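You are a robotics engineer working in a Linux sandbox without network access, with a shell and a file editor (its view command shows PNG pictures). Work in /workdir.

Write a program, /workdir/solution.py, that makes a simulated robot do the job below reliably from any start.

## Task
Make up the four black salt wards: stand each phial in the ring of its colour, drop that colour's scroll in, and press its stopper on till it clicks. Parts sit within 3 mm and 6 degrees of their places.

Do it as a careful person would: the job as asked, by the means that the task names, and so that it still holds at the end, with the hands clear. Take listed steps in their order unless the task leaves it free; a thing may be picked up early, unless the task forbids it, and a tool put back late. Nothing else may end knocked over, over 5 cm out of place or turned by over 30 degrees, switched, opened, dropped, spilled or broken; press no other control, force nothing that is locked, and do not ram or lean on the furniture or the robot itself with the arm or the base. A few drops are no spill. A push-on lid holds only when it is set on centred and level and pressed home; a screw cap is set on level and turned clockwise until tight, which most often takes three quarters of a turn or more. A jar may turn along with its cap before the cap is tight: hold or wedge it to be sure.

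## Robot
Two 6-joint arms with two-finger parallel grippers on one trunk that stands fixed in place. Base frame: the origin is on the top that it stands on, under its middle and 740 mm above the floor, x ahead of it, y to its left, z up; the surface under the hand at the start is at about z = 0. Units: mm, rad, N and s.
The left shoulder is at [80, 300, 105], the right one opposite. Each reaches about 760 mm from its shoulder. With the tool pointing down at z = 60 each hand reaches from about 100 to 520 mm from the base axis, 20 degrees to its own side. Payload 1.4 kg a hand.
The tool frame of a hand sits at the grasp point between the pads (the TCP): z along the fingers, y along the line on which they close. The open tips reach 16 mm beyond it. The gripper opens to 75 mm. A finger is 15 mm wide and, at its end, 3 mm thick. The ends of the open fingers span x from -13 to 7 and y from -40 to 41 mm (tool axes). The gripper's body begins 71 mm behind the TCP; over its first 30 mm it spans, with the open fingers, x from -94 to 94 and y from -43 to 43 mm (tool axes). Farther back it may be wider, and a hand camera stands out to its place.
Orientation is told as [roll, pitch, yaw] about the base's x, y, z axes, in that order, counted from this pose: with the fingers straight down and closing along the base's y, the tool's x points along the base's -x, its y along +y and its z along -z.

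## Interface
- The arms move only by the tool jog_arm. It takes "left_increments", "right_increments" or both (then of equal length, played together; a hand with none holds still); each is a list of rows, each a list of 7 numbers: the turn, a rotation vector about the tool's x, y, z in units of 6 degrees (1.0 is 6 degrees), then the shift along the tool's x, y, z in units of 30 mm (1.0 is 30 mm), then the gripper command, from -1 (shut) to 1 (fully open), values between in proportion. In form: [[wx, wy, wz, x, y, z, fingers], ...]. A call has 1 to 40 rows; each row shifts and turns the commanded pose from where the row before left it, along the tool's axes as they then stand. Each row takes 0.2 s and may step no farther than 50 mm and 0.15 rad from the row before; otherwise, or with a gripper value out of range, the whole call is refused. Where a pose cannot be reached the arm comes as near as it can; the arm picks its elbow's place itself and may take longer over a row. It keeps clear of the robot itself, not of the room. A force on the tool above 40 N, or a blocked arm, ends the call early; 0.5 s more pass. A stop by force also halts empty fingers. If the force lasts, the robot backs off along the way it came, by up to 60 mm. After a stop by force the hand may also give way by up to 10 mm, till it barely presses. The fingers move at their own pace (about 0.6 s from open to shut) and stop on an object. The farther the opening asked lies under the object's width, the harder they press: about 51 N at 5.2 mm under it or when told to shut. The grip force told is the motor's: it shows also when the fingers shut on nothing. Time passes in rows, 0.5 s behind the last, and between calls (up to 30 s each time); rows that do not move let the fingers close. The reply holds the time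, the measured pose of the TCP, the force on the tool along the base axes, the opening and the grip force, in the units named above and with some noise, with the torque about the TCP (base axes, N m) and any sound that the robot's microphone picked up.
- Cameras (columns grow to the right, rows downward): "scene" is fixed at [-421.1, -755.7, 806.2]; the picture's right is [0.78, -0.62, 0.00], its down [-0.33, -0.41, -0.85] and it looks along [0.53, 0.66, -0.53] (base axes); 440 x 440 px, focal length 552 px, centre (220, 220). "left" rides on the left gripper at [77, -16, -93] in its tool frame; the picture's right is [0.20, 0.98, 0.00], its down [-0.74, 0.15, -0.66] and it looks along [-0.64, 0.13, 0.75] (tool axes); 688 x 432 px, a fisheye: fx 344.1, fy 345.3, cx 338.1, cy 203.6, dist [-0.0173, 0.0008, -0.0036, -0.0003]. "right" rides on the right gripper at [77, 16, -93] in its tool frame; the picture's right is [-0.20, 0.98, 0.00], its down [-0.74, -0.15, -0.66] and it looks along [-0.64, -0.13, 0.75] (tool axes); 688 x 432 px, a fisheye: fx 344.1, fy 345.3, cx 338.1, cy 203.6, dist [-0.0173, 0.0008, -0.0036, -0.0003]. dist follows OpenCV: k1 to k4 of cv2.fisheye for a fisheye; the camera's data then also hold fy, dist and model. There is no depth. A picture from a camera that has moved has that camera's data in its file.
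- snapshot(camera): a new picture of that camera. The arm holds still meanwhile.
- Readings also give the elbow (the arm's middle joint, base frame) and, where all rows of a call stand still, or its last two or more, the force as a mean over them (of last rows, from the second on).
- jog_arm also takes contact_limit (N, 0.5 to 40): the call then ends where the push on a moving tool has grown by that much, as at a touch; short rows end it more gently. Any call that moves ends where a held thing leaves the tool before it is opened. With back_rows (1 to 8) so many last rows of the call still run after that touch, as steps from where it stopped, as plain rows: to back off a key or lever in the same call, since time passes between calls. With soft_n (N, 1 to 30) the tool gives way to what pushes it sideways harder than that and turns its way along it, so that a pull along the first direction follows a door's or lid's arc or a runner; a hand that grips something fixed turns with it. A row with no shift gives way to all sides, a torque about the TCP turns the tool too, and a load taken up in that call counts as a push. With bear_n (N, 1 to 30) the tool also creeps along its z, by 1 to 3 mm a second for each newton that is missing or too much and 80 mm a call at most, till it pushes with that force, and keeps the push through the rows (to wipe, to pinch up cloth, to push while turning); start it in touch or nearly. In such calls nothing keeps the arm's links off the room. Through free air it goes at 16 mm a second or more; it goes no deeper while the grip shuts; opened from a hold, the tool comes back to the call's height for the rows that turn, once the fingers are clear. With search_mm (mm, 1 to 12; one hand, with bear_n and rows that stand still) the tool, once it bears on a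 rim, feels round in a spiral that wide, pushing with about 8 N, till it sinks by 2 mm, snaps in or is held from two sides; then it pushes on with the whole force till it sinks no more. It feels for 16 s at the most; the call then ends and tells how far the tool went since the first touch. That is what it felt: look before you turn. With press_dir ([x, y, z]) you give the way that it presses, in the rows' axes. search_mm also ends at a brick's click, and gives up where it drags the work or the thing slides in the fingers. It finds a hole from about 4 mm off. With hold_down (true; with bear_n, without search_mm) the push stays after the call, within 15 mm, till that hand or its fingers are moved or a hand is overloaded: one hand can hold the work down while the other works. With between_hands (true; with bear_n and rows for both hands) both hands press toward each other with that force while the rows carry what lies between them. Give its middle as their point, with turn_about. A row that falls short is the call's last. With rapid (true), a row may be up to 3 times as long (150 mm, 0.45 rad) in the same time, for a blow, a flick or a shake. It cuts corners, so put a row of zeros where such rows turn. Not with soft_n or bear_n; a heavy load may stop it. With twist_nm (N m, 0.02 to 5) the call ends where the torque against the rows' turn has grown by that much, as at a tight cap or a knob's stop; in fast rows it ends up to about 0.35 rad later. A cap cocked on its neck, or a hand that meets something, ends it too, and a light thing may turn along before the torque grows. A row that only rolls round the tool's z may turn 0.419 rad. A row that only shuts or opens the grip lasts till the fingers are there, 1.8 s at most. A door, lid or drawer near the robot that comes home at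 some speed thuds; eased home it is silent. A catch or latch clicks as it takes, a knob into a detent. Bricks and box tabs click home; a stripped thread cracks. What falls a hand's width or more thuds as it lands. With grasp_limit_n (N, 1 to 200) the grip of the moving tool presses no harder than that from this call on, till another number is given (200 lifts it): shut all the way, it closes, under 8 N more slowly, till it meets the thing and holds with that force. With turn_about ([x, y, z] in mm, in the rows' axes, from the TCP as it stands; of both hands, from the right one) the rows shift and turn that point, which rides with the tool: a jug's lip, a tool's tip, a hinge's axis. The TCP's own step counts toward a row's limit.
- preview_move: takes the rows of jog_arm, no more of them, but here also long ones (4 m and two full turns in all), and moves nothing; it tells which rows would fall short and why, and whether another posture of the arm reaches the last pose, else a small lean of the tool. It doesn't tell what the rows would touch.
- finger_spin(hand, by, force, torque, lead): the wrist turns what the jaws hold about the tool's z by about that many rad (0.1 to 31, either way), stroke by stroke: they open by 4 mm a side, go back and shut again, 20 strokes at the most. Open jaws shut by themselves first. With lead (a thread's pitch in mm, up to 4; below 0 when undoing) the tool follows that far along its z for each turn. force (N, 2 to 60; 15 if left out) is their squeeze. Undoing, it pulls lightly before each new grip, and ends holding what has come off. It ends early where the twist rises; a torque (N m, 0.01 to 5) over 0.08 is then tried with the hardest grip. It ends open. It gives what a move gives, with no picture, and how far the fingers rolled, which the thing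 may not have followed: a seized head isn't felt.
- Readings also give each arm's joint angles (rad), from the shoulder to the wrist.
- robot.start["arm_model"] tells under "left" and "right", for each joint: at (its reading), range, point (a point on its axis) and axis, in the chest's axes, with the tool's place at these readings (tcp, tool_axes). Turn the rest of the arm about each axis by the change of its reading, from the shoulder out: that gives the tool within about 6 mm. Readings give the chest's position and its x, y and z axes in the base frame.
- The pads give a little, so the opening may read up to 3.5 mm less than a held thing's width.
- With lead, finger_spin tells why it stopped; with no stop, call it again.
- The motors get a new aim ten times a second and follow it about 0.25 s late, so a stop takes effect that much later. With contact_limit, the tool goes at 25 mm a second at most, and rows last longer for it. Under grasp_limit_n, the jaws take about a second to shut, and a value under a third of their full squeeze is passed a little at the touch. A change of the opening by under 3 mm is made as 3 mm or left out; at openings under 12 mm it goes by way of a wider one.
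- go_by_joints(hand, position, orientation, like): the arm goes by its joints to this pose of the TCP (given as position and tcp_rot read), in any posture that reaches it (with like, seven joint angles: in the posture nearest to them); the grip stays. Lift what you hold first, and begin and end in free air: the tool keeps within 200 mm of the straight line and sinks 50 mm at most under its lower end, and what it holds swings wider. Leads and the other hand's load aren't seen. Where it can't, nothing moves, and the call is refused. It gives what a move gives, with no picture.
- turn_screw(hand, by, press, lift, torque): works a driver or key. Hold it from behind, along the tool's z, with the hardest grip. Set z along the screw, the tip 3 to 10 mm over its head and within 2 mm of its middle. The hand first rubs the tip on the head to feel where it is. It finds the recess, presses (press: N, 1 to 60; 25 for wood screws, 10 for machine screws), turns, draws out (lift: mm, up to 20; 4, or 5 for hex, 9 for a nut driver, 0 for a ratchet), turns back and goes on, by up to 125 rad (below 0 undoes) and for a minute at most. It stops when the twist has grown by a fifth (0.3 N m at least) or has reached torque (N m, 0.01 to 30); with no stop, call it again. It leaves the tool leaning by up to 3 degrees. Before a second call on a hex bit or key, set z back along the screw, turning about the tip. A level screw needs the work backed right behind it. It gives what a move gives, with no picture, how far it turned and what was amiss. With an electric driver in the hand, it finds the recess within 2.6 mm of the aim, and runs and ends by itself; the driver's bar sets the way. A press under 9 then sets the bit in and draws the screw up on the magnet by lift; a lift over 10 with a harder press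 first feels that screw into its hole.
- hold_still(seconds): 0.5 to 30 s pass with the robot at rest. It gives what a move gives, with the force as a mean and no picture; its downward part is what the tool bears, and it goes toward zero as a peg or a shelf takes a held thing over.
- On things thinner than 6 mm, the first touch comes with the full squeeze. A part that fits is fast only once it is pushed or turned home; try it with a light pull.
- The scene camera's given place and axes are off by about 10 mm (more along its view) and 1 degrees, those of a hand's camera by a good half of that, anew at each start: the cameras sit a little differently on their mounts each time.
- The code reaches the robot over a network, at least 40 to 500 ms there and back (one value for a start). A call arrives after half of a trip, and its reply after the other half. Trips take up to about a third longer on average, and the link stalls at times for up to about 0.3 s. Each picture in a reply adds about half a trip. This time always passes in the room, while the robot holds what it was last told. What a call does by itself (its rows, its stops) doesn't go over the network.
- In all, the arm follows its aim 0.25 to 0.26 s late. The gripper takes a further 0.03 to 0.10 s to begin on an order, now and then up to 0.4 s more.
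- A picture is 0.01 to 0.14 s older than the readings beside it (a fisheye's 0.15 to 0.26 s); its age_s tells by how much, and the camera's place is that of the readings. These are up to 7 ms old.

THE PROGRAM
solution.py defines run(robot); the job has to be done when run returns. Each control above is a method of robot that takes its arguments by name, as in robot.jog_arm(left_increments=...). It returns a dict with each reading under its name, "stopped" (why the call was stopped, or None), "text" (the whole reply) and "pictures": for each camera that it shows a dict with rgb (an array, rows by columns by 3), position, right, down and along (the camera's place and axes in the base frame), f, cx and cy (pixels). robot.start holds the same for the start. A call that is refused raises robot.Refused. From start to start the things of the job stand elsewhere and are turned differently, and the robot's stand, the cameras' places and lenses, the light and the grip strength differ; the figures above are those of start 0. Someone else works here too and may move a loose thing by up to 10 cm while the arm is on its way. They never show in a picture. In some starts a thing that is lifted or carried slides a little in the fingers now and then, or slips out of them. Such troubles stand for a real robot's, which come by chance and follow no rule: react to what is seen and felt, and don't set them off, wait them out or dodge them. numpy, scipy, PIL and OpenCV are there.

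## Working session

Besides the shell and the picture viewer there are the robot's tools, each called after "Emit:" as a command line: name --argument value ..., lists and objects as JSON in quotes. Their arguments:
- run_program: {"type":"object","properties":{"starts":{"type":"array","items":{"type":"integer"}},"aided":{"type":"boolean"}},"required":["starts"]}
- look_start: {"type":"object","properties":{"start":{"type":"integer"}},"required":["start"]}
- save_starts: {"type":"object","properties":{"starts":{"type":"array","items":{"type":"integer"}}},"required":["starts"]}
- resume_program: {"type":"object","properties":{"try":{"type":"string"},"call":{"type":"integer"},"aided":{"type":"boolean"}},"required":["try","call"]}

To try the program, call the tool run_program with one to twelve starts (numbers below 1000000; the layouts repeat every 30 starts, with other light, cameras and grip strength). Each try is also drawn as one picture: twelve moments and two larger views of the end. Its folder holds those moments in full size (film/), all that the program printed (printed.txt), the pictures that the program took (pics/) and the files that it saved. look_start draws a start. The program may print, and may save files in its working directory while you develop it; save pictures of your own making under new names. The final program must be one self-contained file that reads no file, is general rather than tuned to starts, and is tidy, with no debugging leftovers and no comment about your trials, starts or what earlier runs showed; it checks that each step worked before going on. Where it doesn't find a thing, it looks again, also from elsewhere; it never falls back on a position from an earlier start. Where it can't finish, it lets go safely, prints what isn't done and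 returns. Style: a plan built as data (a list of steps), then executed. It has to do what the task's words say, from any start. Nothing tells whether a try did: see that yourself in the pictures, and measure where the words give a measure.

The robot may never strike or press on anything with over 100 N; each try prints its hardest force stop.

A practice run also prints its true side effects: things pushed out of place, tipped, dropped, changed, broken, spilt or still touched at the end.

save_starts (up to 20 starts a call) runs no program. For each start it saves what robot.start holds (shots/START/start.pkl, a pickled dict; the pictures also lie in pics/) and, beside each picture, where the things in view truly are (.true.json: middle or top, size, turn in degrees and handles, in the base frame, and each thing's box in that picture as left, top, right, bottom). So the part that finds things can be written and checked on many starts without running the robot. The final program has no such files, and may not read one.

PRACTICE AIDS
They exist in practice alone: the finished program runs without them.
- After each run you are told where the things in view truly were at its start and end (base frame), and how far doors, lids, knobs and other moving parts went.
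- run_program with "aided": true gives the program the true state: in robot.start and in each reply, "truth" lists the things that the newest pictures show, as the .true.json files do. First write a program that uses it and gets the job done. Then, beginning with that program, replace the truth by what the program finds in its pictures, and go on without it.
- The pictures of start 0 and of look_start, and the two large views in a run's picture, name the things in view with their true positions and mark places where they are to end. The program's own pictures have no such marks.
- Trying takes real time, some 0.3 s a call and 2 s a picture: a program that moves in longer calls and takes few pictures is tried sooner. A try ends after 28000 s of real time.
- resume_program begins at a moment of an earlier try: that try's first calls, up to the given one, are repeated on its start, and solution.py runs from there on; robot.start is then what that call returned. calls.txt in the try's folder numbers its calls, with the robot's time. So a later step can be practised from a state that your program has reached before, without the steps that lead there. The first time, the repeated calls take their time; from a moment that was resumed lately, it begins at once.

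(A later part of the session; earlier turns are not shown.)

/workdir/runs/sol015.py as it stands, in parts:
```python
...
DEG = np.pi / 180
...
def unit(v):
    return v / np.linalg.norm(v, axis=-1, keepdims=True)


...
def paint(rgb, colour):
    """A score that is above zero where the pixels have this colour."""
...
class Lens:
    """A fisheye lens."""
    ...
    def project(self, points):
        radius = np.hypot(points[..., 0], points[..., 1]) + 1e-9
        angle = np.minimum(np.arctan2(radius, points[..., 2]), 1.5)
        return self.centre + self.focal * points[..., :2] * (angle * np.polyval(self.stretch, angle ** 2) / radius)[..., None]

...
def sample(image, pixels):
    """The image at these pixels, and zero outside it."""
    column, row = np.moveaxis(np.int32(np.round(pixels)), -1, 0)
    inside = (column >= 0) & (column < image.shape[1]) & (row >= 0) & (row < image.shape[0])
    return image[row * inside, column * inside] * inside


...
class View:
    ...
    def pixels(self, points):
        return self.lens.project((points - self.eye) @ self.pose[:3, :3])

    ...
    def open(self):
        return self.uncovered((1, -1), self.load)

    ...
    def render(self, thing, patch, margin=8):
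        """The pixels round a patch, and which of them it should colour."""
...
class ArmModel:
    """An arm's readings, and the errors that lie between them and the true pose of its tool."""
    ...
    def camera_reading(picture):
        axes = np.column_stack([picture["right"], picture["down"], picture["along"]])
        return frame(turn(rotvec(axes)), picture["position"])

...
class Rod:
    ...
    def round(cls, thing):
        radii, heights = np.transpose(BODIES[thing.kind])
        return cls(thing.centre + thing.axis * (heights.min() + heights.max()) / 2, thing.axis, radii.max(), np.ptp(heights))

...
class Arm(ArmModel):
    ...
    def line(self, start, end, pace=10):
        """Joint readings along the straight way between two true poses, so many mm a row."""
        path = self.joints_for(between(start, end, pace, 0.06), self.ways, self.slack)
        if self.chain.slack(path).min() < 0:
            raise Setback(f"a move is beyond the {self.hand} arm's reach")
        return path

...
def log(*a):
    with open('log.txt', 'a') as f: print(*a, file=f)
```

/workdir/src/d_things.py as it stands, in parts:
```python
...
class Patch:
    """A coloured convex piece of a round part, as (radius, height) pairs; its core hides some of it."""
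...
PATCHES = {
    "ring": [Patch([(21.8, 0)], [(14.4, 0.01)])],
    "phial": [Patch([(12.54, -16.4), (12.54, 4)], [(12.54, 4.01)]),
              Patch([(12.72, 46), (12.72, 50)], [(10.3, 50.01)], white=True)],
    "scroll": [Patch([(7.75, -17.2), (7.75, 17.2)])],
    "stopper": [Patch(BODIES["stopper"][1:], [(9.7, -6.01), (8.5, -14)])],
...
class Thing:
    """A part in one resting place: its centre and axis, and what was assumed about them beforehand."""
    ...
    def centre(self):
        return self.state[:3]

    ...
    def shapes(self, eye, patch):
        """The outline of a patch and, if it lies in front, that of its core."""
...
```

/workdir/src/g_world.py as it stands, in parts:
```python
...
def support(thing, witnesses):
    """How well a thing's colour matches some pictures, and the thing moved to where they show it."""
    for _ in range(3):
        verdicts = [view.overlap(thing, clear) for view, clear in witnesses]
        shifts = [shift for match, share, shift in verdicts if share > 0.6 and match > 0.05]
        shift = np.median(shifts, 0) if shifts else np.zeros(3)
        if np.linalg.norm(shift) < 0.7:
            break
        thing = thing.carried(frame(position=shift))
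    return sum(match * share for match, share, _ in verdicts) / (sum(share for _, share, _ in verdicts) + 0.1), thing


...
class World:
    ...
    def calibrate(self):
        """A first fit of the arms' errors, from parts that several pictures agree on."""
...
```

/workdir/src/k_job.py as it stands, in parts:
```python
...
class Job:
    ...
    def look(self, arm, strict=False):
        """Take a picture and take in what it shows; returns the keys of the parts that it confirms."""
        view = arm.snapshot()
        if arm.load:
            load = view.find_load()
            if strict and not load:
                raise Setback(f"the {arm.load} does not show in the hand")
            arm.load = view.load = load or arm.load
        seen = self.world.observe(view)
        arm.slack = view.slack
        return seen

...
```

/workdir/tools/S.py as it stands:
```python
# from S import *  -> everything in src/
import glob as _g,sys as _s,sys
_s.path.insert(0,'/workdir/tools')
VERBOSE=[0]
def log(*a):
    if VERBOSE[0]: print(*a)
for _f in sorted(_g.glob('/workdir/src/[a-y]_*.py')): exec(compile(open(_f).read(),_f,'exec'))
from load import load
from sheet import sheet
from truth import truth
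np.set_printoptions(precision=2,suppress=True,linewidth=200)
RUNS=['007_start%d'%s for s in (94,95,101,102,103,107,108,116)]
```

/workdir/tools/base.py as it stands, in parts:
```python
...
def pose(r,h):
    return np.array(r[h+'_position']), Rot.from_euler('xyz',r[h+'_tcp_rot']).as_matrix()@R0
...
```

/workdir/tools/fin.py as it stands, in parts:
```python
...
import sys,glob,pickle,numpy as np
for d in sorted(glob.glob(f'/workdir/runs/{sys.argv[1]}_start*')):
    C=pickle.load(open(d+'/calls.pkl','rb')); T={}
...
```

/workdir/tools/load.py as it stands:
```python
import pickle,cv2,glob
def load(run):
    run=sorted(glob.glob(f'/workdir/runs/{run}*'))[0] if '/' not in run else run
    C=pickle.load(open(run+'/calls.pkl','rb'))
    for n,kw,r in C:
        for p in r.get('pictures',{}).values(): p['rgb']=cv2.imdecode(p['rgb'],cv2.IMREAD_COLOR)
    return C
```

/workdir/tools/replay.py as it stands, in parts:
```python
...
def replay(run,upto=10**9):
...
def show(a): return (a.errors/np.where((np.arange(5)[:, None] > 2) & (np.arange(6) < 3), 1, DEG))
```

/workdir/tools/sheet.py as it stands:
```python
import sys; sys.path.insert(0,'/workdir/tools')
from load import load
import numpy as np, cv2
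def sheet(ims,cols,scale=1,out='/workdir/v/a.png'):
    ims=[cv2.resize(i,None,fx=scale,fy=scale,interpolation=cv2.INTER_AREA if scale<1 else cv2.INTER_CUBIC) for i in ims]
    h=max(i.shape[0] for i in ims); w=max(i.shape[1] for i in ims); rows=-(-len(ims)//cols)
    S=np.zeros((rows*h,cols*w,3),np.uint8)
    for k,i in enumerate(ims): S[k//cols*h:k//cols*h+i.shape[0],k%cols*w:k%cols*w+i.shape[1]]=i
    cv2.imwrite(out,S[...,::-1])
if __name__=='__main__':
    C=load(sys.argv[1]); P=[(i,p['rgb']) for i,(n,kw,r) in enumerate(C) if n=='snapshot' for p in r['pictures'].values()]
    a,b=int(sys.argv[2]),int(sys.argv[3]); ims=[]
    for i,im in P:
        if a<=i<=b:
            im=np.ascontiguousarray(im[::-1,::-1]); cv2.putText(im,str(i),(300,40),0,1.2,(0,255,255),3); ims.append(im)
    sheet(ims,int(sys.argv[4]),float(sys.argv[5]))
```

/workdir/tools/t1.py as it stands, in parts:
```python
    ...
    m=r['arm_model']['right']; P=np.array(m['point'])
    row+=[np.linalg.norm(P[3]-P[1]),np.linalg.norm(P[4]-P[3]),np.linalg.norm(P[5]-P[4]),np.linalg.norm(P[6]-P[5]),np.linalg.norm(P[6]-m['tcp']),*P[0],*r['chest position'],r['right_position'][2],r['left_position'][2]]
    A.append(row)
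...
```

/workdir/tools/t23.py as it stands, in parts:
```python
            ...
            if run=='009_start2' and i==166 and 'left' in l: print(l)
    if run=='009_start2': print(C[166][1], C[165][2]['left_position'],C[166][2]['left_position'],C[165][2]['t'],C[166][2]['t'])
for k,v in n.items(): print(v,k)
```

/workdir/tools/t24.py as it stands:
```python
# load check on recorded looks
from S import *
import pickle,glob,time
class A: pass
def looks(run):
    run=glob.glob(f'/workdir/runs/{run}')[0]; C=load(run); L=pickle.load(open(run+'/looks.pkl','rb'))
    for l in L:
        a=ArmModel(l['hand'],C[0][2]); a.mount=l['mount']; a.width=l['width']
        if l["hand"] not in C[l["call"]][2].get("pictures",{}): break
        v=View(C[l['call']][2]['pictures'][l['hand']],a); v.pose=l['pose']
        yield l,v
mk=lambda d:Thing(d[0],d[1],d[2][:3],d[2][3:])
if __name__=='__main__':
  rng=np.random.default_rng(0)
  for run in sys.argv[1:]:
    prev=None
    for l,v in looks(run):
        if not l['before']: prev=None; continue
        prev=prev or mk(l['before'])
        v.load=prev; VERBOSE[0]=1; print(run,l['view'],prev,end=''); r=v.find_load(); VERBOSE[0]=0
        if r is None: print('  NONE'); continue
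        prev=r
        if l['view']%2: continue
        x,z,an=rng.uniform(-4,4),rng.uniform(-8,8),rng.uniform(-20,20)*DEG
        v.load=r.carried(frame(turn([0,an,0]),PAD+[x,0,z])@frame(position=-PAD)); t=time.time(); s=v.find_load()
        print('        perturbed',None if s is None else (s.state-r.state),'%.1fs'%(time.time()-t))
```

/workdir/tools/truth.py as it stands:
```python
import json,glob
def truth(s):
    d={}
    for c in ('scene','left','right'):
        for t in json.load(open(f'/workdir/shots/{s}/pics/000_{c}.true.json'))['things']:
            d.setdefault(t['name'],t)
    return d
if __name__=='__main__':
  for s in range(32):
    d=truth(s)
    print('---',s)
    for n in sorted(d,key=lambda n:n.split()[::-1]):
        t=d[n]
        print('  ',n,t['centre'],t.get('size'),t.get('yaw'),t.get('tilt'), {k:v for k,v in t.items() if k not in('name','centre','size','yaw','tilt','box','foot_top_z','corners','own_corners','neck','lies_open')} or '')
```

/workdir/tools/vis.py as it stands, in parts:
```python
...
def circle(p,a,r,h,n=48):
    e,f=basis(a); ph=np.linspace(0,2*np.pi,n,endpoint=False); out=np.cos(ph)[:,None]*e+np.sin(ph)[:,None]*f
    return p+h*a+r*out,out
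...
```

View /workdir/v/a.png

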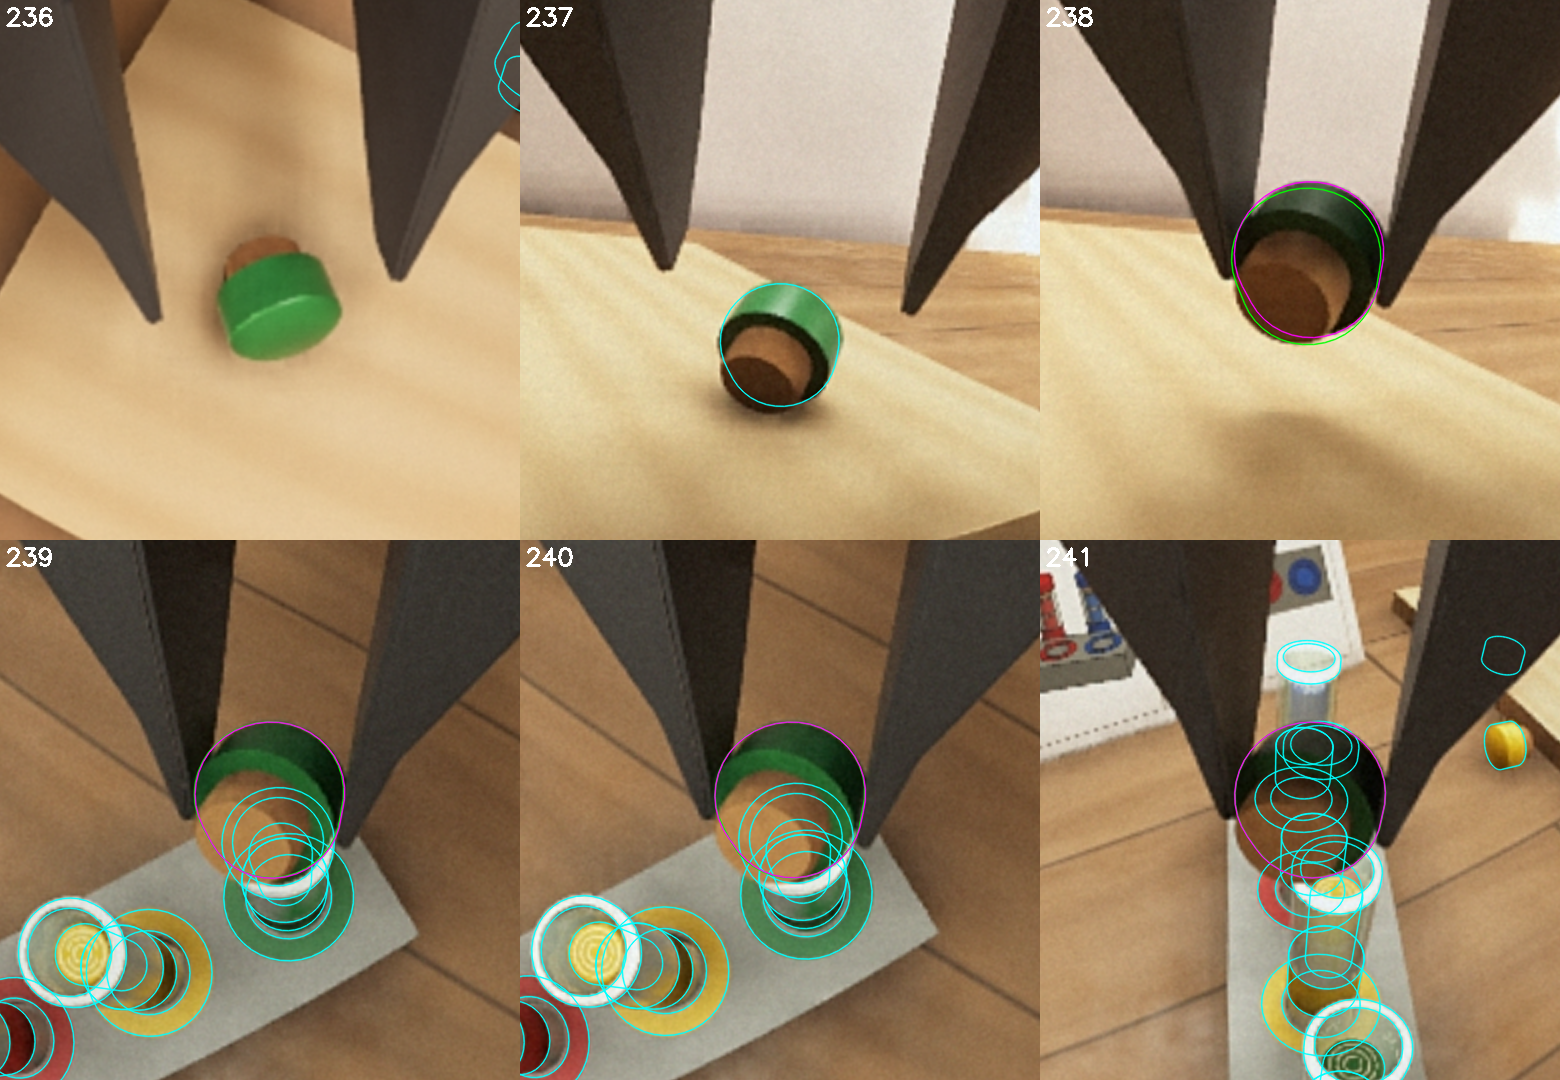

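```bash
cd /workdir/tools; cat > t28.py <<'E'
# colour of the scroll's place in full and empty phials
from t24 import *
rows=[]
for run in sys.argv[1:]:
    L=list(looks(run)); 
    log_=open(glob.glob(f'/workdir/runs/{run}')[0]+'/log.txt').read()
    first={}
    for l,v in L:
        for d in l['things']:
            if d[0]=='scroll' and abs(d[2][2]-80)<3: first.setdefault(d[1],l['view'])
    for l,v in L:
        if l['view']>140: break
        th=[mk(d) for d in l['things']]; v.load=l['load'] and mk(l['load'])
        for p in th:
            if p.kind!='phial' or abs(p.centre[2]-60)>2.5 or np.linalg.norm(p.centre-v.eye)>260: continue
            if any(t.key==('stopper',p.colour) and t.centre[2]>100 for t in th): continue
            s=Thing('scroll',p.colour,p.centre+20*p.axis,p.axis)
            if unit(s.centre-v.eye)@v.pose[:3,2]<.5: continue
            clear=v.clear(s,[t for t in th if t.colour!=p.colour])
            pix,drawn=v.render(s,Patch([(5,-12),(5,17)]))
            rim=np.zeros(v.image.shape[:2],np.uint8)
            cv2.fillPoly(rim,[np.int32(np.round(v.pixels(x))) for x in p.shapes(v.eye,PATCHES['phial'][1])],1)
            rim=cv2.dilate(rim,np.ones((3,3),np.uint8))
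            ok=drawn&(sample(clear,pix)>0)&(sample(rim,pix)==0)
            if ok.sum()<0.5*drawn.sum() or ok.sum()<60: continue
            sm=cv2.GaussianBlur(v.image,(0,0),1.0); px=np.int32(pix[ok]); rgb=sm[px[:,1],px[:,0]]
            lv=np.log(rgb+6.); a,b=lv[:,0]-lv[:,1],lv[:,1]-lv[:,2]
            el=np.arcsin(unit(v.eye-s.centre)[2])/DEG
            rows.append((run,l['view'],p.colour,l['view']>=first.get(p.colour,1e9),el,np.median(a),np.median(b),np.median(rgb.max(1)),*np.percentile(paint(rgb,p.colour),[25,50,75]),l['view']==first.get(p.colour)))
pickle.dump(rows,open(f'../v/t28_{sys.argv[1]}.pkl','wb'))
E
export OMP_NUM_THREADS=1; rm -f ../v/t28_*; (python3 t28.py 009_start2 009_start3 011_start2 011_start20 012_start3 012_start20 014_start13 014_start20 & python3 t28.py 014_start3 014_start4 015_start1 015_start12 015_start17 015_start18 015_start5 015_start8; wait) 2>&1 | tail
cat > t28b.py <<'E'
import pickle,glob,numpy as np,cv2
R=[r for f in glob.glob('../v/t28_*.pkl') for r in pickle.load(open(f,'rb'))]
ims=[]
for c in ('red','green','blue','yellow'):
    im=np.full((480,480,3),255,np.uint8)
    P=lambda a,b:(int(240+a*300),int(340-b*300))
    for t in np.arange(-.8,1.2,.2): cv2.line(im,P(t,-1),P(t,2),(230,230,230)); cv2.line(im,P(-1,t),P(1,t),(230,230,230))
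    cv2.line(im,P(0,-1),P(0,2),(0,0,0)); cv2.line(im,P(-1,0),P(1,0),(0,0,0))
    for r in R:
        if r[2]==c: cv2.circle(im,P(r[5],r[6]),4 if r[-1] else 2,(0,0,255) if r[3] else (255,100,0),1 if r[-1] else -1)
    cv2.putText(im,c,(5,20),0,.7,(0,0,0)); ims.append(im)
cv2.imwrite('../v/a.png',np.hstack(ims))
E
rm -f ../v/a.png; python3 t28b.py
```

```text
(no output)
```

View /workdir/v/a.png

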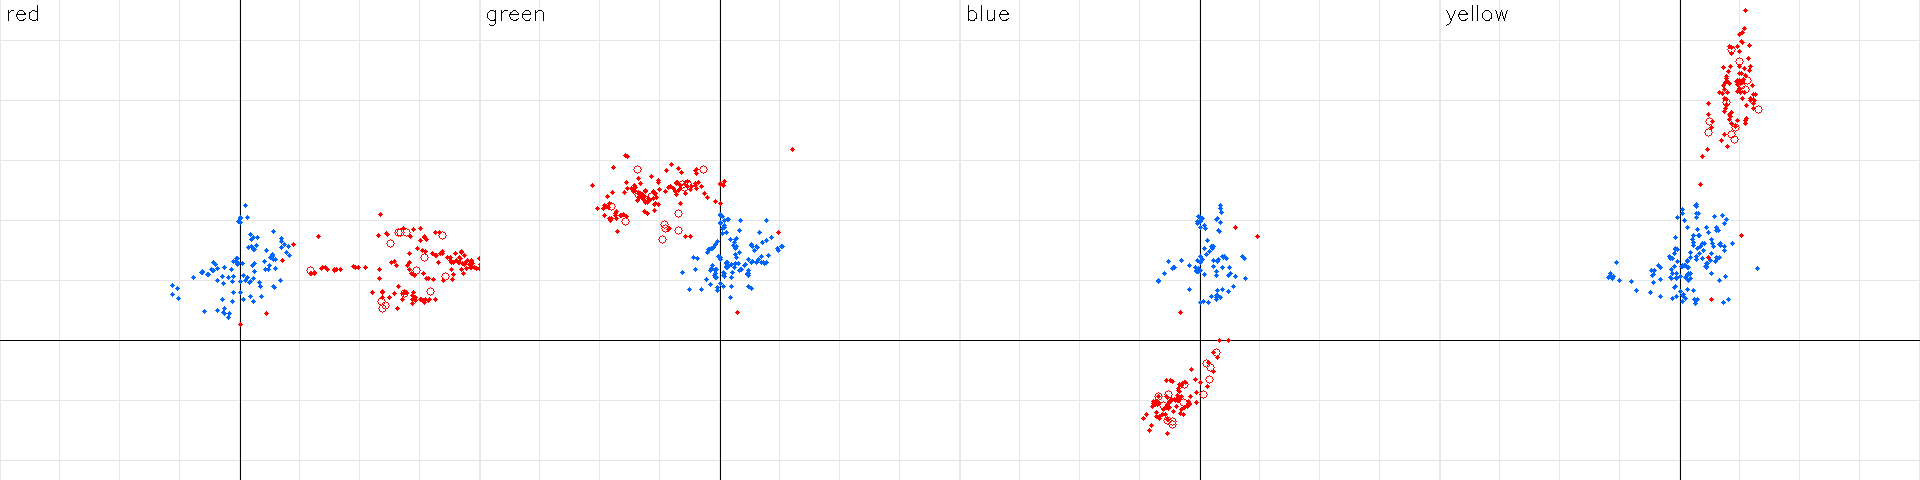

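```bash
cd /workdir/tools; cat > t28c.py <<'E'
import pickle,glob,numpy as np
R=[r for f in glob.glob('../v/t28_*.pkl') for r in pickle.load(open(f,'rb'))]
D=dict(red=(1,-.2),green=(-.8,.6),blue=(-.3,-.95),yellow=(.1,1))
for c in D:
    out=[];emp=[]
    for run in sorted({r[0] for r in R}):
        E=np.array([r[5:7] for r in R if r[0]==run and r[2]==c and not r[3]]); F=[r for r in R if r[0]==run and r[2]==c and r[3]]
        if not len(E) or not F: print(c,run,'none',len(E),len(F)); continue
        ref=np.median(E,0); f=np.array([(np.array(r[5:7])-ref)@D[c] for r in F]); e=(E-ref)@D[c]
        out.append(f"{f[0]:.2f}{'' if F[0][-1] else '*'}/{np.percentile(f,20):.2f}"); emp.append(f"{e.max():.2f}")
    print(c,'full',' '.join(out)); print('   empty max',' '.join(emp))
E
python3 t28c.py
```

```text
red 009_start2 none 0 0
red full 0.60/0.55 0.53/0.19 0.53/0.53 0.46/0.54 0.48/0.41 0.58/0.56 0.59/0.65 0.47/0.61 0.60/0.52 0.63/0.58 0.67/0.61 0.21/0.22 0.48/0.48 0.62/0.61
   empty max 0.09 0.02 0.02 0.09 0.05 0.03 0.18 0.08 0.09 0.13 0.06 0.02 0.08 0.18
green 009_start2 none 6 0
green full 0.26/0.09 0.21/0.24 0.16/0.16 0.32/0.30 0.30/0.29 0.18/0.16 0.32/0.27 0.39/0.33 0.48/0.46 0.27/0.24 0.22/0.28 0.26/0.26 0.37/0.40 0.41/0.35
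   empty max 0.09 0.04 0.04 0.14 0.08 0.02 0.15 0.10 0.08 0.09 0.04 0.05 0.05 0.10
blue 009_start2 none 2 0
blue 015_start18 none 11 0
blue full 0.58/0.12 0.45/0.35 0.44/0.38 0.29/0.44 0.44/0.44 0.37/0.38 0.34/0.41 0.62/0.43 0.59/0.54 0.52/0.58 0.40/0.39 0.44/0.38 0.27/0.37
   empty max 0.16 0.02 0.02 0.03 0.06 0.03 0.06 0.23 0.13 0.14 0.03 0.11 0.08
yellow 009_start2 none 0 0
yellow 015_start12 none 25 0
yellow 015_start18 none 28 0
yellow full 0.61/0.24 0.50/0.49 0.48/0.48 0.58/0.58 0.48/0.46 0.52/0.61 0.57/0.52 0.56/0.44 0.54/0.45 0.58/0.59 0.56/0.51 0.61/0.50
   empty max 0.09 0.03 0.09 0.05 0.05 0.05 0.04 0.03 0.08 0.03 0.03 0.07
```

```bash
cd /workdir/tools; head -22 ../runs/015_start12/log.txt | cut -c1-150; grep -n "SETBACK" ../runs/015_start18/log.txt | tail -12; cat > t29.py <<'E'
# survey pictures near a true place: t29.py RUN x y z
from S import *
import glob
run=glob.glob(f'/workdir/runs/{sys.argv[1]}')[0]; C=load(run); P=np.array(list(map(float,sys.argv[2:5]))); ims=[]; n=-1
for name,kw,r in C[1:50]:
    if name!='snapshot': continue
    n+=1; p=r['pictures'][kw['camera']]; pose=ArmModel.camera_reading(p); loc=(P-pose[:3,3])@pose[:3,:3]
    if unit(loc)[2]<.55 or np.linalg.norm(loc)>480: continue
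    x,y=Lens(p).project(loc)
    if not(0<x<688 and 0<y<432): continue
    c=cv2.getRectSubPix(p['rgb'],(130,130),(float(x),float(y)))[::-1,::-1]; m=paint(cv2.GaussianBlur(c,(0,0),.7),sys.argv[5])>0
    im=cv2.resize(np.vstack([c,np.uint8(m[...,None]*[255,255,255])]),None,fx=2.2,fy=2.2,interpolation=cv2.INTER_CUBIC); cv2.putText(im,str(n),(5,25),0,.8,(255,255,255),2); ims.append(im)
sheet(ims,6)
E
rm -f ../v/a.png; python3 t29.py 015_start12 439 -466 36 yellow
```

```text
fingers True [-3.4  1.2  2.2]
fingers True [-3.9 -1.8  6.1]
   found red ring 0.86 [ 392.31 -137.22   32.      0.      0.      1.  ]
   found green ring 0.84 [ 379.76 -244.92   32.      0.      0.      1.  ]
   found green stopper 0.81 [ 396.4  -575.41   14.      0.      0.      1.  ]
   found blue ring 0.89 [398.38 -83.74  32.     0.     0.     1.  ]
   found red phial 0.77 [448.42  85.68  54.     0.     0.     1.  ]
   found red stopper 0.6 [ 457.45 -562.46   14.49    0.15   -0.88    0.45]
   found red scroll 0.57 [ 206.65 -370.13   17.2     0.      0.      1.  ]
   found green phial 0.67 [374.58 174.19  54.     0.     0.     1.  ]
   found green scroll 0.5 [ 424.33 -512.95   35.2     0.      0.      1.  ]
   found blue phial 0.67 [312.37  79.85  54.     0.     0.     1.  ]
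   found blue stopper 0.66 [ 197.22 -563.63   14.      0.      0.      1.  ]
   found blue scroll 0.65 [ 423.83 -353.27   17.2     0.      0.      1.  ]
   found yellow stopper 0.7 [ 441.28 -469.14   31.2    -0.5    -0.87    0.  ]
   found yellow phial 0.63 [241.69 168.95  54.     0.     0.     1.  ]
   found yellow ring 0.6 [ 386.07 -191.3    32.      0.      0.      1.  ]
stand red 49
   hop red phial left lean 35 cost 1.3 direct 1.3 to [ 392.9 -133.6   60.4    0.     0.     1. ]
   route room 39.8 rows 15
   view 23 rri:3 bri:4 rph:4 gph:2 [ 0.05  0.    0.01  0.05 -0.02 -0.01]
   grasp shift [ 0.   0.2 -0. ] at [443.9  87.   85.2] [447.16  85.43  54.44   0.01  -0.     1.  ]
1100:  SETBACK the blue scroll is nowhere to be seen
1159:  SETBACK the blue scroll is nowhere to be seen
1218:  SETBACK the blue scroll is nowhere to be seen
1277:  SETBACK the blue scroll is nowhere to be seen
1290:  SETBACK the left arm finds no free way
1292:  SETBACK there is no room to put the green stopper
1293:  SETBACK there is no room to put the green stopper
1295:  SETBACK there is no room to put the green stopper
1296:  SETBACK a move is beyond the left arm's reach
1298:  SETBACK there is no room to put the green stopper
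1299:  SETBACK a move is beyond the left arm's reach
1300:  SETBACK there is no room to put the green stopper
```

View /workdir/v/a.png

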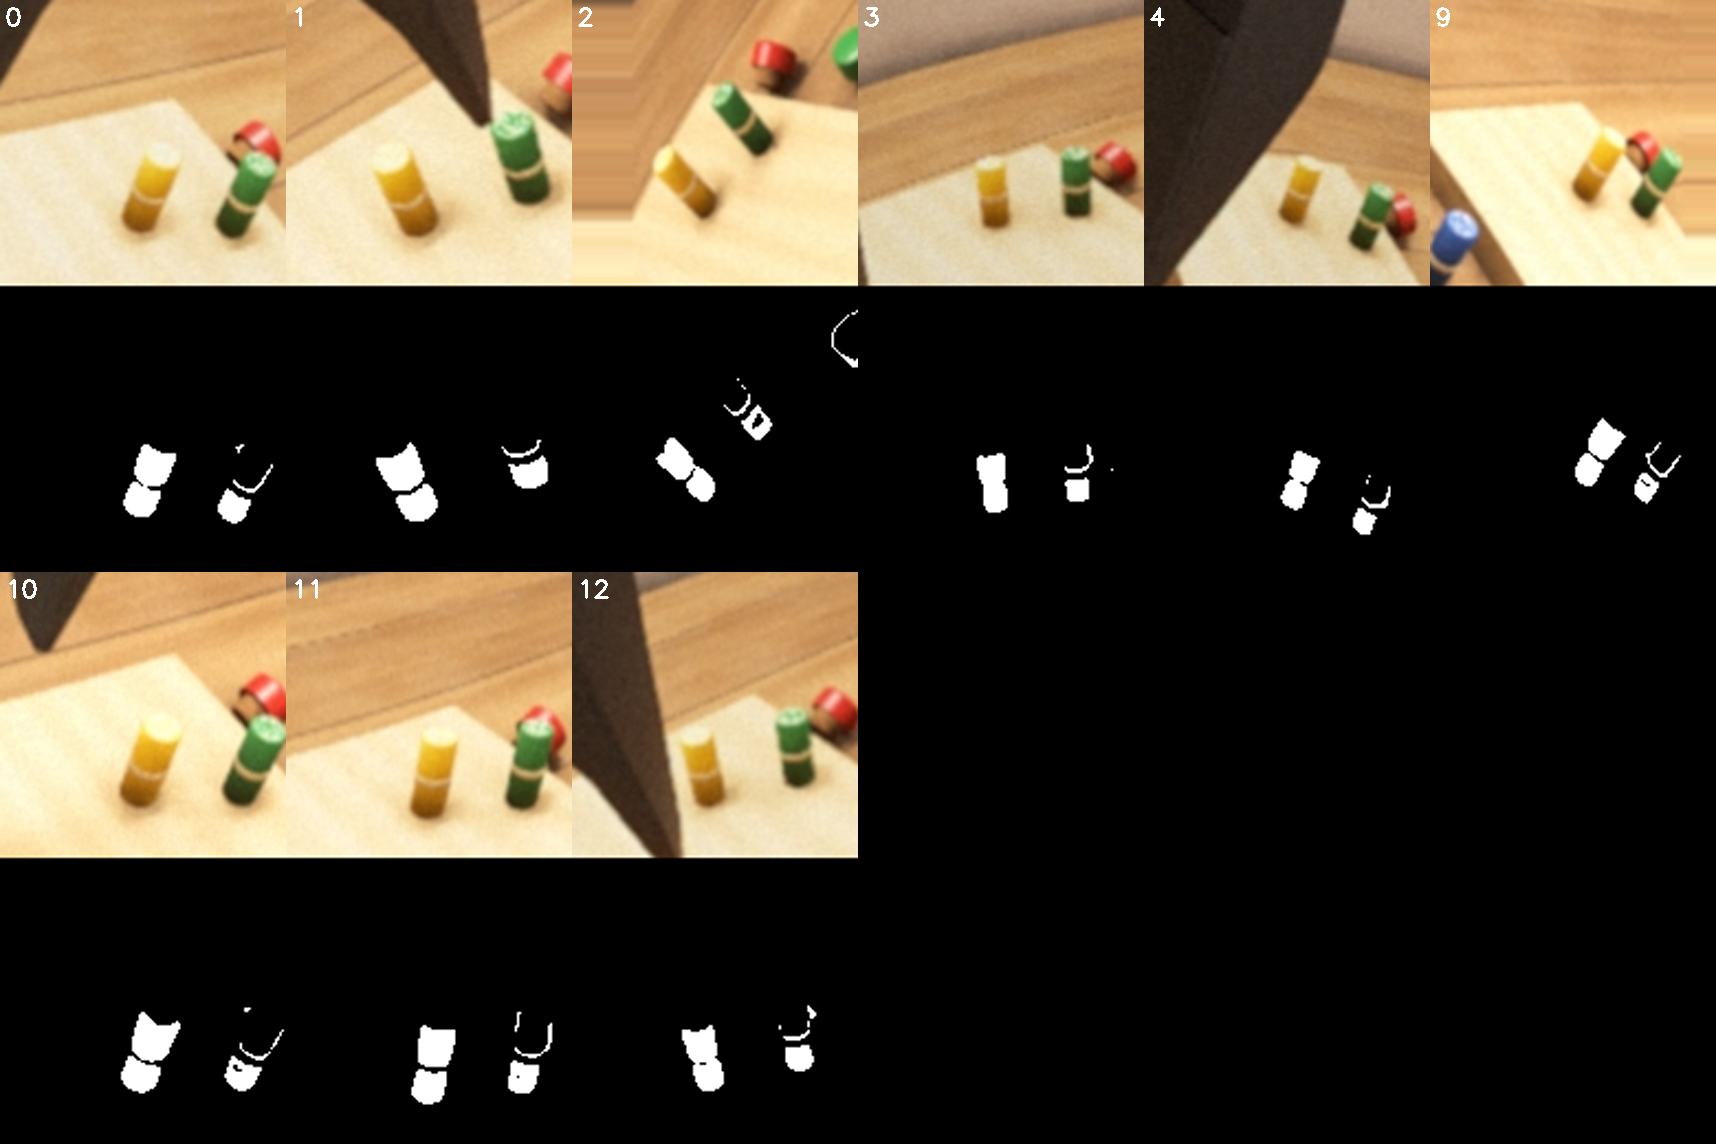

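```bash
cd /workdir/tools; cat t12.py replay.py S.py; cat fin.py
```

```text
from replay import *
import pickle
def compare(W,T):
    P=[];Q=[];N=[]
    for (k,c),th in W.things.items():
        t=T.get(str(th))
        if t: P.append(th.centre-th.axis*{'stopper':2.5,'scroll':-.8}.get(k,0)); Q.append(t['centre']); N.append(th)
    R=[th.centre for (k,c),th in W.things.items() if k=='ring']
    if len(R)==4: P.append(np.mean(R,0)-16*UP); Q.append(T['soapstone holder']['centre']); N.append('holder')
    P=np.array(P);Q=np.array(Q)
    f=lambda x:((P-[350,0,0])@turn(UP*x[2]/400).T+[350+x[0],x[1],0]-Q)
    x=least_squares(lambda x:f(x).ravel(),np.zeros(3),loss='cauchy').x
    return x,dict(zip(map(str,N),f(x)))
if __name__=='__main__':
  for run in sys.argv[1:] or RUNS:
    W,T,C=replay(run); t=time.time(); S=W.calibrate(); W.boxes=find_boards(W.views); W.leaflet=find_leaflet(W.views,W.boxes.values())
    t0=time.time(); keys=set(itertools.product(BODIES,COLOURS)); W.search(W.views,keys)
    t1=time.time(); W.refit(); W.refit(); S=W.sightings
    x,E=compare(W,T)
    print(run,'%.1fs %.1fs %.1fs'%(t0-t,t1-t0,time.time()-t1),len(S),'misfit',np.percentile([s.misfit for s in S],[50,90,100]),'gauge',x)
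    for n,b in [*W.boxes.items(),('leaflet',W.leaflet)]:
        tt=T.get(n if n!='leaflet' else 'ward set leaflet')
        if b is None or not tt: print('   ',n,b is not None,bool(tt),end=';'); continue
        if n=='leaflet': print('    leaflet foot',(apply(b.pose,np.array([-20,0,-141.]))-tt['centre']+96.5*bearing((tt['yaw']+90)*DEG))[:2]+x[:2],end=' ')
        else: print('    ',n,b.pose[:2,3]-tt['centre'][:2]+x[:2],end=' ')
        print('%.1f'%((np.arctan2(b.pose[1,0],b.pose[0,0])/DEG-tt['yaw']-90+90)%180-90),end=';')
    print()
    for k in sorted(keys):
        th=W.things.get(k); t=T.get(f'{k[1]} {k[0]}',{})
        if th is None: print('  MISSING',k,t); continue
        e=E.get(str(th),np.zeros(3)); tilt=np.degrees(np.arccos(th.axis[2]))
        if th.score<.7 or abs(e).max()>(2.5 if k[0]!="phial" else 6) or t.get('tilt') or tilt>3: print('  ',th,round(th.score,2),e.round(1),'n',sum(s.thing is th for s in S),'tilt %.0f'%tilt,t.get('tilt'))
from S import *
import time
def alltruth(C,s):
    T={}
    for n,kw,r in C:
        for t in r.get('truth',[]): T.setdefault(t['name'],t)
    for k,t in truth(s%30).items(): T.setdefault(k,t)
    return T
def replay(run,upto=10**9):
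    C=load(run); st=C[0][2]; arms=[ArmModel(h,st) for h in HANDS]; W=World(arms)
    for n,kw,r in C[1:upto]:
        if n=='snapshot':
            a=arms[HANDS.index(kw['camera'])]; W.views.append(View(r['pictures'][a.hand],a))
        else:
            for a in arms: a.note(r)
    ok=[a.find_fingers([v for v in W.views if v.arm is a]) for a in arms]
    if not all(ok): print('FINGERS',ok)
    for v in W.views: v.pose=v.arm.true_tool(v.q,v.ways)@v.arm.mount
    return W,alltruth(C,int(run.split('start')[1])),C
def show(a): return (a.errors/np.where((np.arange(5)[:, None] > 2) & (np.arange(6) < 3), 1, DEG))
# from S import *  -> everything in src/
import glob as _g,sys as _s,sys
_s.path.insert(0,'/workdir/tools')
VERBOSE=[0]
def log(*a):
    if VERBOSE[0]: print(*a)
for _f in sorted(_g.glob('/workdir/src/[a-y]_*.py')): exec(compile(open(_f).read(),_f,'exec'))
from load import load
from sheet import sheet
from truth import truth
np.set_printoptions(precision=2,suppress=True,linewidth=200)
RUNS=['007_start%d'%s for s in (94,95,101,102,103,107,108,116)]
# fin.py RUNPREFIX : last known truth of each part in aided runs
import sys,glob,pickle,numpy as np
for d in sorted(glob.glob(f'/workdir/runs/{sys.argv[1]}_start*')):
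    C=pickle.load(open(d+'/calls.pkl','rb')); T={}
    for n,kw,r in C:
        for t in r.get('truth',[]): T[t['name']]=t
    out=[]
    for c in ('red','green','blue','yellow'):
        p=T.get(c+' phial')
        if not p: continue
        for k,z in (('phial',60),('scroll',80),('stopper',113)):
            t=T[f'{c} {k}']; e=np.array(t['centre'])-[*p['centre'][:2],z]
            if abs(e).max()>3 or t['tilt']>6 and k!='scroll': out.append((t['name'],t['centre'],t['tilt']))
    print(d[-12:],'OK' if not out else out)
```

```bash
cd /workdir/tools; cp -r ../src ../runs/src_ctx6; cat > t30.py <<'E'
# how good is the first calibration?
from t12 import *
for run in sys.argv[1:]:
    W,T,C=replay(run,50); S=W.calibrate()
    print(run,len(S),np.percentile([s.misfit for s in S],[50,90,100]))
    for th in dict.fromkeys(s.thing for s in S):
        print('  ',th,th.centre,T.get(str(th),{}).get('centre'),[(W.views.index(s.view),round(s.misfit)) for s in S if s.thing is th])
    for a in W.arms: print(show(a)[0],show(a)[3])
E
python3 t30.py 015_start12
```

```text
015_start12 35 [ 3.38 10.17 15.87]
   red ring [ 392.25 -137.52   32.2 ] None [(0, 2), (7, 3), (8, 2), (9, 1)]
   green ring [ 379.59 -244.58   31.98] None [(4, 7), (5, 6), (9, 4)]
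   blue ring [398.91 -83.99  31.83] None [(7, 5), (8, 1), (9, 3), (19, 2), (20, 3), (21, 3)]
   red phial [446.12  88.16  56.95] [446.0, 84.0, 54.0] [(13, 14), (20, 1), (22, 3)]
   yellow phial [ 309.61 -367.94   18.97] [243.0, 162.0, 54.0] [(3, 9), (5, 8), (9, 11)]
   red scroll [ 206.12 -363.42   20.64] [206.0, -361.0, 18.0] [(3, 1), (4, 2)]
   yellow scroll [ 439.9  -470.35   31.26] [439.0, -466.0, 36.0] [(0, 15), (9, 9), (10, 16)]
   red stopper [451.49  84.78  37.84] [460.0, -556.0, 13.0] [(5, 4), (6, 3), (7, 5), (18, 2), (19, 6), (21, 7)]
   blue stopper [ 197.98 -567.48    8.37] [196.0, -558.0, 12.0] [(2, 1), (3, 1), (12, 1)]
   yellow stopper [ 590.73 -308.94   33.2 ] [308.0, -364.0, 12.0] [(0, 5), (10, 5)]
[ 0.18 -0.07 -0.04 -0.26 -3.24  3.11] [ 1.16  2.51  2.42  0.02 -1.66 -0.  ]
[ 0.16  1.13  0.47 -4.88  0.91 -0.26] [ 1.   -2.79  0.54  0.22 -0.8   0.  ]
```

```bash
cd /workdir/tools; cat > moved.py <<'E'
# moved.py RUNPREFIX.. : things whose true place jumped while no hand was near
import sys,glob,pickle,numpy as np
for pre in sys.argv[1:]:
  for d in sorted(glob.glob(f'/workdir/runs/{pre}_start*')):
    C=pickle.load(open(d+'/calls.pkl','rb')); T={}; H=[]
    for i,(n,kw,r) in enumerate(C):
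        if 'left_position' in r: H.append((i,r['left_position'],r['right_position']))
        for t in r.get('truth',[]):
            o=T.get(t['name'])
            if o and np.linalg.norm(np.subtract(t['centre'],o[1]))>4:
                near=min(np.linalg.norm(np.subtract(p,o[1])) for j,a,b in H if j>=o[0]-2 for p in (a,b))
                if near>60: print(d[-12:],t['name'],'calls',o[0],i,o[1],'->',t['centre'],'tilt',t.get('tilt'),'near %.0f'%near)
            T[t['name']]=(i,t['centre'])
E
python3 moved.py 009 010 011 012 013 014 015 | cut -c1-170 | head -30
```

```text
s/009_start2 red phial calls 69 70 [273.0, 200.0, 31.0] -> [298.0, 257.0, 13.0] tilt 90 near 91
/009_start20 folded purple t-shirt calls 166 166 [160.0, -777.0, 31.0] -> [168.0, -772.0, 10.0] tilt 0 near 422
/009_start20 folded purple t-shirt calls 166 167 [168.0, -772.0, 10.0] -> [160.0, -777.0, 31.0] tilt 0 near 428
/009_start20 folded purple t-shirt calls 167 167 [160.0, -777.0, 31.0] -> [168.0, -772.0, 10.0] tilt 0 near 422
/009_start20 folded purple t-shirt calls 167 168 [168.0, -772.0, 10.0] -> [160.0, -777.0, 31.0] tilt 0 near 428
/009_start20 folded purple t-shirt calls 168 168 [160.0, -777.0, 31.0] -> [168.0, -772.0, 10.0] tilt 0 near 422
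/009_start20 folded purple t-shirt calls 168 169 [168.0, -772.0, 10.0] -> [160.0, -777.0, 31.0] tilt 0 near 428
/009_start20 folded purple t-shirt calls 169 169 [160.0, -777.0, 31.0] -> [168.0, -772.0, 10.0] tilt 0 near 422
/009_start20 folded purple t-shirt calls 169 170 [168.0, -772.0, 10.0] -> [160.0, -777.0, 31.0] tilt 0 near 428
/009_start20 folded purple t-shirt calls 170 170 [160.0, -777.0, 31.0] -> [168.0, -772.0, 10.0] tilt 0 near 422
/009_start20 folded purple t-shirt calls 170 171 [168.0, -772.0, 10.0] -> [160.0, -777.0, 31.0] tilt 0 near 428
/009_start20 folded purple t-shirt calls 171 171 [160.0, -777.0, 31.0] -> [168.0, -772.0, 10.0] tilt 0 near 422
/009_start20 folded purple t-shirt calls 171 172 [168.0, -772.0, 10.0] -> [160.0, -777.0, 31.0] tilt 0 near 428
/009_start20 folded purple t-shirt calls 172 172 [160.0, -777.0, 31.0] -> [168.0, -772.0, 10.0] tilt 0 near 422
/009_start20 folded purple t-shirt calls 172 173 [168.0, -772.0, 10.0] -> [160.0, -777.0, 31.0] tilt 0 near 428
/009_start20 folded purple t-shirt calls 173 173 [160.0, -777.0, 31.0] -> [168.0, -772.0, 10.0] tilt 0 near 422
/009_start20 folded purple t-shirt calls 173 174 [168.0, -772.0, 10.0] -> [160.0, -777.0, 31.0] tilt 0 near 428
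/009_start20 folded purple t-shirt calls 174 174 [160.0, -777.0, 31.0] -> [168.0, -772.0, 10.0] tilt 0 near 422
/009_start20 folded purple t-shirt calls 174 175 [168.0, -772.0, 10.0] -> [160.0, -777.0, 31.0] tilt 0 near 428
/009_start20 folded purple t-shirt calls 175 175 [160.0, -777.0, 31.0] -> [168.0, -772.0, 10.0] tilt 0 near 422
/009_start20 folded purple t-shirt calls 175 176 [168.0, -772.0, 10.0] -> [160.0, -777.0, 31.0] tilt 0 near 428
/009_start20 folded purple t-shirt calls 176 176 [160.0, -777.0, 31.0] -> [168.0, -772.0, 10.0] tilt 0 near 422
/009_start20 folded purple t-shirt calls 176 189 [168.0, -772.0, 10.0] -> [160.0, -777.0, 31.0] tilt 0 near 428
/009_start20 red stopper calls 272 273 [429.0, -118.0, 30.0] -> [370.0, -137.0, 30.0] tilt 0 near 60
s/009_start3 folded purple t-shirt calls 6 6 [160.0, -777.0, 31.0] -> [168.0, -772.0, 10.0] tilt 0 near 346
s/009_start3 green phial calls 110 111 [275.0, 108.0, 31.0] -> [346.0, 146.0, 12.0] tilt 90 near 90
s/009_start3 red phial calls 110 111 [384.0, 89.0, 33.0] -> [388.0, 97.0, 31.0] tilt 113 near 123Traceback (most recent call last):
  File "/workdir/tools/moved.py", line 5, in <module>
    C=pickle.load(open(d+'/calls.pkl','rb')); T={}; H=[]
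                  ~~~~^^^^^^^^^^^^^^^^^^^^^
FileNotFoundError: [Errno 2] No such file or directory: '/workdir/runs/010_start2/calls.pkl'
```

```bash
cd /workdir/tools; sed -i "s/^            if o and np/            if o and 'shirt' not in t['name'] and np/" moved.py; python3 moved.py 011 012 014 015 | cut -c1-170 | head -30
```

```text
s/011_start2 red phial calls 248 249 [320.0, 145.0, 60.0] -> [319.0, 145.0, 91.0] tilt 0 near 64
s/011_start2 red phial calls 253 254 [317.0, 146.0, 82.0] -> [251.0, 162.0, 111.0] tilt 11 near 72
s/011_start2 red phial calls 255 256 [251.0, 162.0, 111.0] -> [288.0, 185.0, 117.0] tilt 11 near 72
s/011_start2 red phial calls 257 258 [288.0, 185.0, 117.0] -> [440.0, 226.0, 44.0] tilt 42 near 71
s/011_start2 soapstone holder calls 258 259 [299.0, 128.0, 16.0] -> [267.0, 111.0, 16.0] tilt 0 near 134
s/011_start2 green phial calls 258 259 [235.0, 78.0, 60.0] -> [209.0, 53.0, 60.0] tilt 0 near 127
s/011_start2 green scroll calls 258 259 [233.0, 79.0, 80.0] -> [207.0, 54.0, 80.0] tilt 0 near 115
s/011_start2 yellow phial calls 258 259 [278.0, 111.0, 60.0] -> [248.0, 92.0, 60.0] tilt 0 near 98
s/011_start2 yellow scroll calls 258 259 [279.0, 112.0, 80.0] -> [249.0, 93.0, 80.0] tilt 0 near 80
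s/011_start2 red phial calls 258 259 [440.0, 226.0, 44.0] -> [244.0, 189.0, 112.0] tilt 65 near 64
s/011_start2 blue phial calls 258 259 [363.0, 178.0, 60.0] -> [324.0, 168.0, 60.0] tilt 0 near 118
s/011_start2 blue scroll calls 258 259 [363.0, 176.0, 80.0] -> [323.0, 167.0, 80.0] tilt 0 near 104
s/011_start2 red phial calls 262 263 [272.0, 169.0, 51.0] -> [268.0, 169.0, 78.0] tilt 31 near 72
s/011_start2 green phial calls 297 298 [209.0, 54.0, 60.0] -> [209.0, 56.0, 92.0] tilt 1 near 69
/011_start20 red phial calls 239 240 [274.0, 115.0, 82.0] -> [172.0, -400.0, 155.0] tilt 3 near 70
/011_start20 red phial calls 245 246 [172.0, -400.0, 155.0] -> [298.0, -40.0, 35.0] tilt 59 near 69
/011_start20 red phial calls 247 248 [297.0, -40.0, 35.0] -> [350.0, -185.0, 43.0] tilt 86 near 64
/011_start20 green stopper calls 247 248 [321.0, -139.0, 30.0] -> [346.0, -209.0, 32.0] tilt 20 near 97
/011_start20 yellow stopper calls 247 248 [412.0, -281.0, 12.0] -> [418.0, -291.0, 12.0] tilt 0 near 110
/011_start20 blue stopper calls 247 248 [238.0, -284.0, 12.0] -> [244.0, -310.0, 12.0] tilt 0 near 202
/011_start20 stopper board calls 247 248 [360.0, -159.0, 9.0] -> [388.0, -208.0, 9.0] tilt 0 near 67
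/011_start20 red stopper calls 307 308 [409.0, -178.0, 31.0] -> [415.0, -172.0, 32.0] tilt 89 near 79
/011_start20 green phial calls 327 328 [320.0, -114.0, 51.0] -> [328.0, 0.0, 38.0] tilt 56 near 67
/011_start20 green phial calls 329 330 [328.0, 0.0, 38.0] -> [341.0, 68.0, 43.0] tilt 45 near 66
/011_start20 green phial calls 332 333 [334.0, 61.0, 45.0] -> [326.0, 54.0, 49.0] tilt 51 near 61
/011_start20 green phial calls 333 334 [326.0, 54.0, 49.0] -> [331.0, 39.0, 169.0] tilt 86 near 64
/011_start20 green phial calls 335 336 [331.0, 39.0, 169.0] -> [350.0, 62.0, 130.0] tilt 66 near 60
/011_start20 green phial calls 337 338 [350.0, 62.0, 130.0] -> [131.0, -362.0, 219.0] tilt 95 near 63
/011_start20 green phial calls 349 350 [225.0, -57.0, 13.0] -> [183.0, -4.0, 13.0] tilt 90 near 135
/011_start20 green scroll calls 349 350 [243.0, -44.0, 11.0] -> [201.0, 10.0, 11.0] tilt 90 near 133
```

```bash
cd /workdir/tools; python3 moved.py 012 014 015 | cut -c1-170 | head -20; grep -n -B8 -A10 "has shifted" ../runs/015_start1/log.txt | grep -v "route room" | cut -c1-170 | head -50
```

```text
s/012_start2 blue phial calls 287 288 [360.0, 180.0, 60.0] -> [363.0, 177.0, 60.0] tilt 0 near 72
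/012_start20 red phial calls 62 63 [274.0, 117.0, 93.0] -> [275.0, 117.0, 85.0] tilt 0 near 64
/012_start20 red phial calls 65 66 [276.0, 116.0, 72.0] -> [275.0, 117.0, 60.0] tilt 0 near 60
s/015_start1 blue stopper calls 275 276 [297.0, -235.0, 30.0] -> [358.0, -257.0, 30.0] tilt 0 near 124
s/015_start8 red scroll calls 299 300 [447.0, 91.0, 81.0] -> [444.0, 88.0, 80.0] tilt 0 near 71
s/015_start8 red scroll calls 312 313 [443.0, 88.0, 80.0] -> [446.0, 91.0, 81.0] tilt 3 near 72
s/015_start8 red scroll calls 313 314 [446.0, 91.0, 81.0] -> [443.0, 88.0, 80.0] tilt 0 near 71
s/015_start8 red scroll calls 322 323 [443.0, 88.0, 80.0] -> [446.0, 91.0, 81.0] tilt 3 near 72
s/015_start8 red scroll calls 323 324 [446.0, 91.0, 81.0] -> [443.0, 88.0, 80.0] tilt 0 near 71
305-   view 75 yst:1 [ 0.01  0.01  0.02  0.02 -0.03  0.01]
306-   found green stopper 0.84 [ 413.58 -250.43   31.2    -0.5     0.87    0.  ]
307-   hop green stopper right lean 70 cost 15.1 direct 15.1 to [183.9  24.2 115.7   0.    0.    1. ]
309-   view 76 bst:1 [-0.05  0.01  0.   -0.02  0.05 -0.02]
310-   found green stopper 0.88 [ 413.79 -250.06   32.49    0.15   -0.88    0.45]
311-   grasp shift [10.7 -7.2 -2.5] at [ 423.6 -253.    37.7] [ 414.01 -250.31   32.24    0.26   -0.82    0.46]
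312:  SETBACK the green stopper has shifted
313-press green 276
314-   hop green stopper right lean 50 cost 6.5 direct 6.5 to [183.9  24.2 115.7   0.    0.    1. ]
316-   view 77 gst:8 [-0.02 -0.01 -0.02 -0.04  0.03  0.01]
317-   grasp shift [-0.1 -0.2 -0.1] at [ 415.3 -252.8   42.2] [ 413.87 -250.3    32.22    0.27   -0.86    0.45]
318-   at grasp [-0.3  0.1 -0.4]
319-   gripped 25.7 49.9 [ 0.2  0.3 -0. ]
320-   load (0, 0, 0) 0.77 0.91 [0.7 0.2 0.2] 3.8
321-   view 78  [0. 0. 0. 0. 0. 0.]
--
342-   sees ('stopper', 'green') True
343-   in place True [-0.01  0.31 -0.24  0.01  0.02 -0.  ]
344-press blue 301
345-   hop blue stopper right lean 25 cost 0.2 direct 0.2 to [321.6 109.4 115.7   0.    0.    1. ]
347-   view 82 yst:1 [ 0.  0. -0. -0. -0. -0.]
348-   found blue stopper 0.84 [ 361.08 -256.62   32.      0.      0.      1.  ]
349-   grasp shift [ 61.9 -22.2  -0.4] at [ 356.5 -257.2   41.6] [ 360.69 -256.34   32.02   -0.      0.      1.  ]
350:  SETBACK the blue stopper has shifted
351-press blue 304
352-   hop blue stopper right lean 25 cost 0.2 direct 0.2 to [321.6 109.4 115.7   0.    0.    1. ]
354-   view 83 yst:2 bst:4 [-0.03  0.01 -0.01  0.01 -0.02  0.02]
355-   grasp shift [-0.9  0.1  0. ] at [ 355.6 -257.1   41.6] [ 359.88 -256.24   32.1    -0.01    0.      1.  ]
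356-   at grasp [-0.   0.3 -0.4]
357-   gripped 25.4 49.9 [ 0.   0.2 -0.4]
358-   load (0, 0, 0) 0.88 0.85 [-0.4 -0.1  0.1] 1.6
359-   view 84 yst:1 [-0.06 -0.    0.    0.01  0.06  0.01]
```

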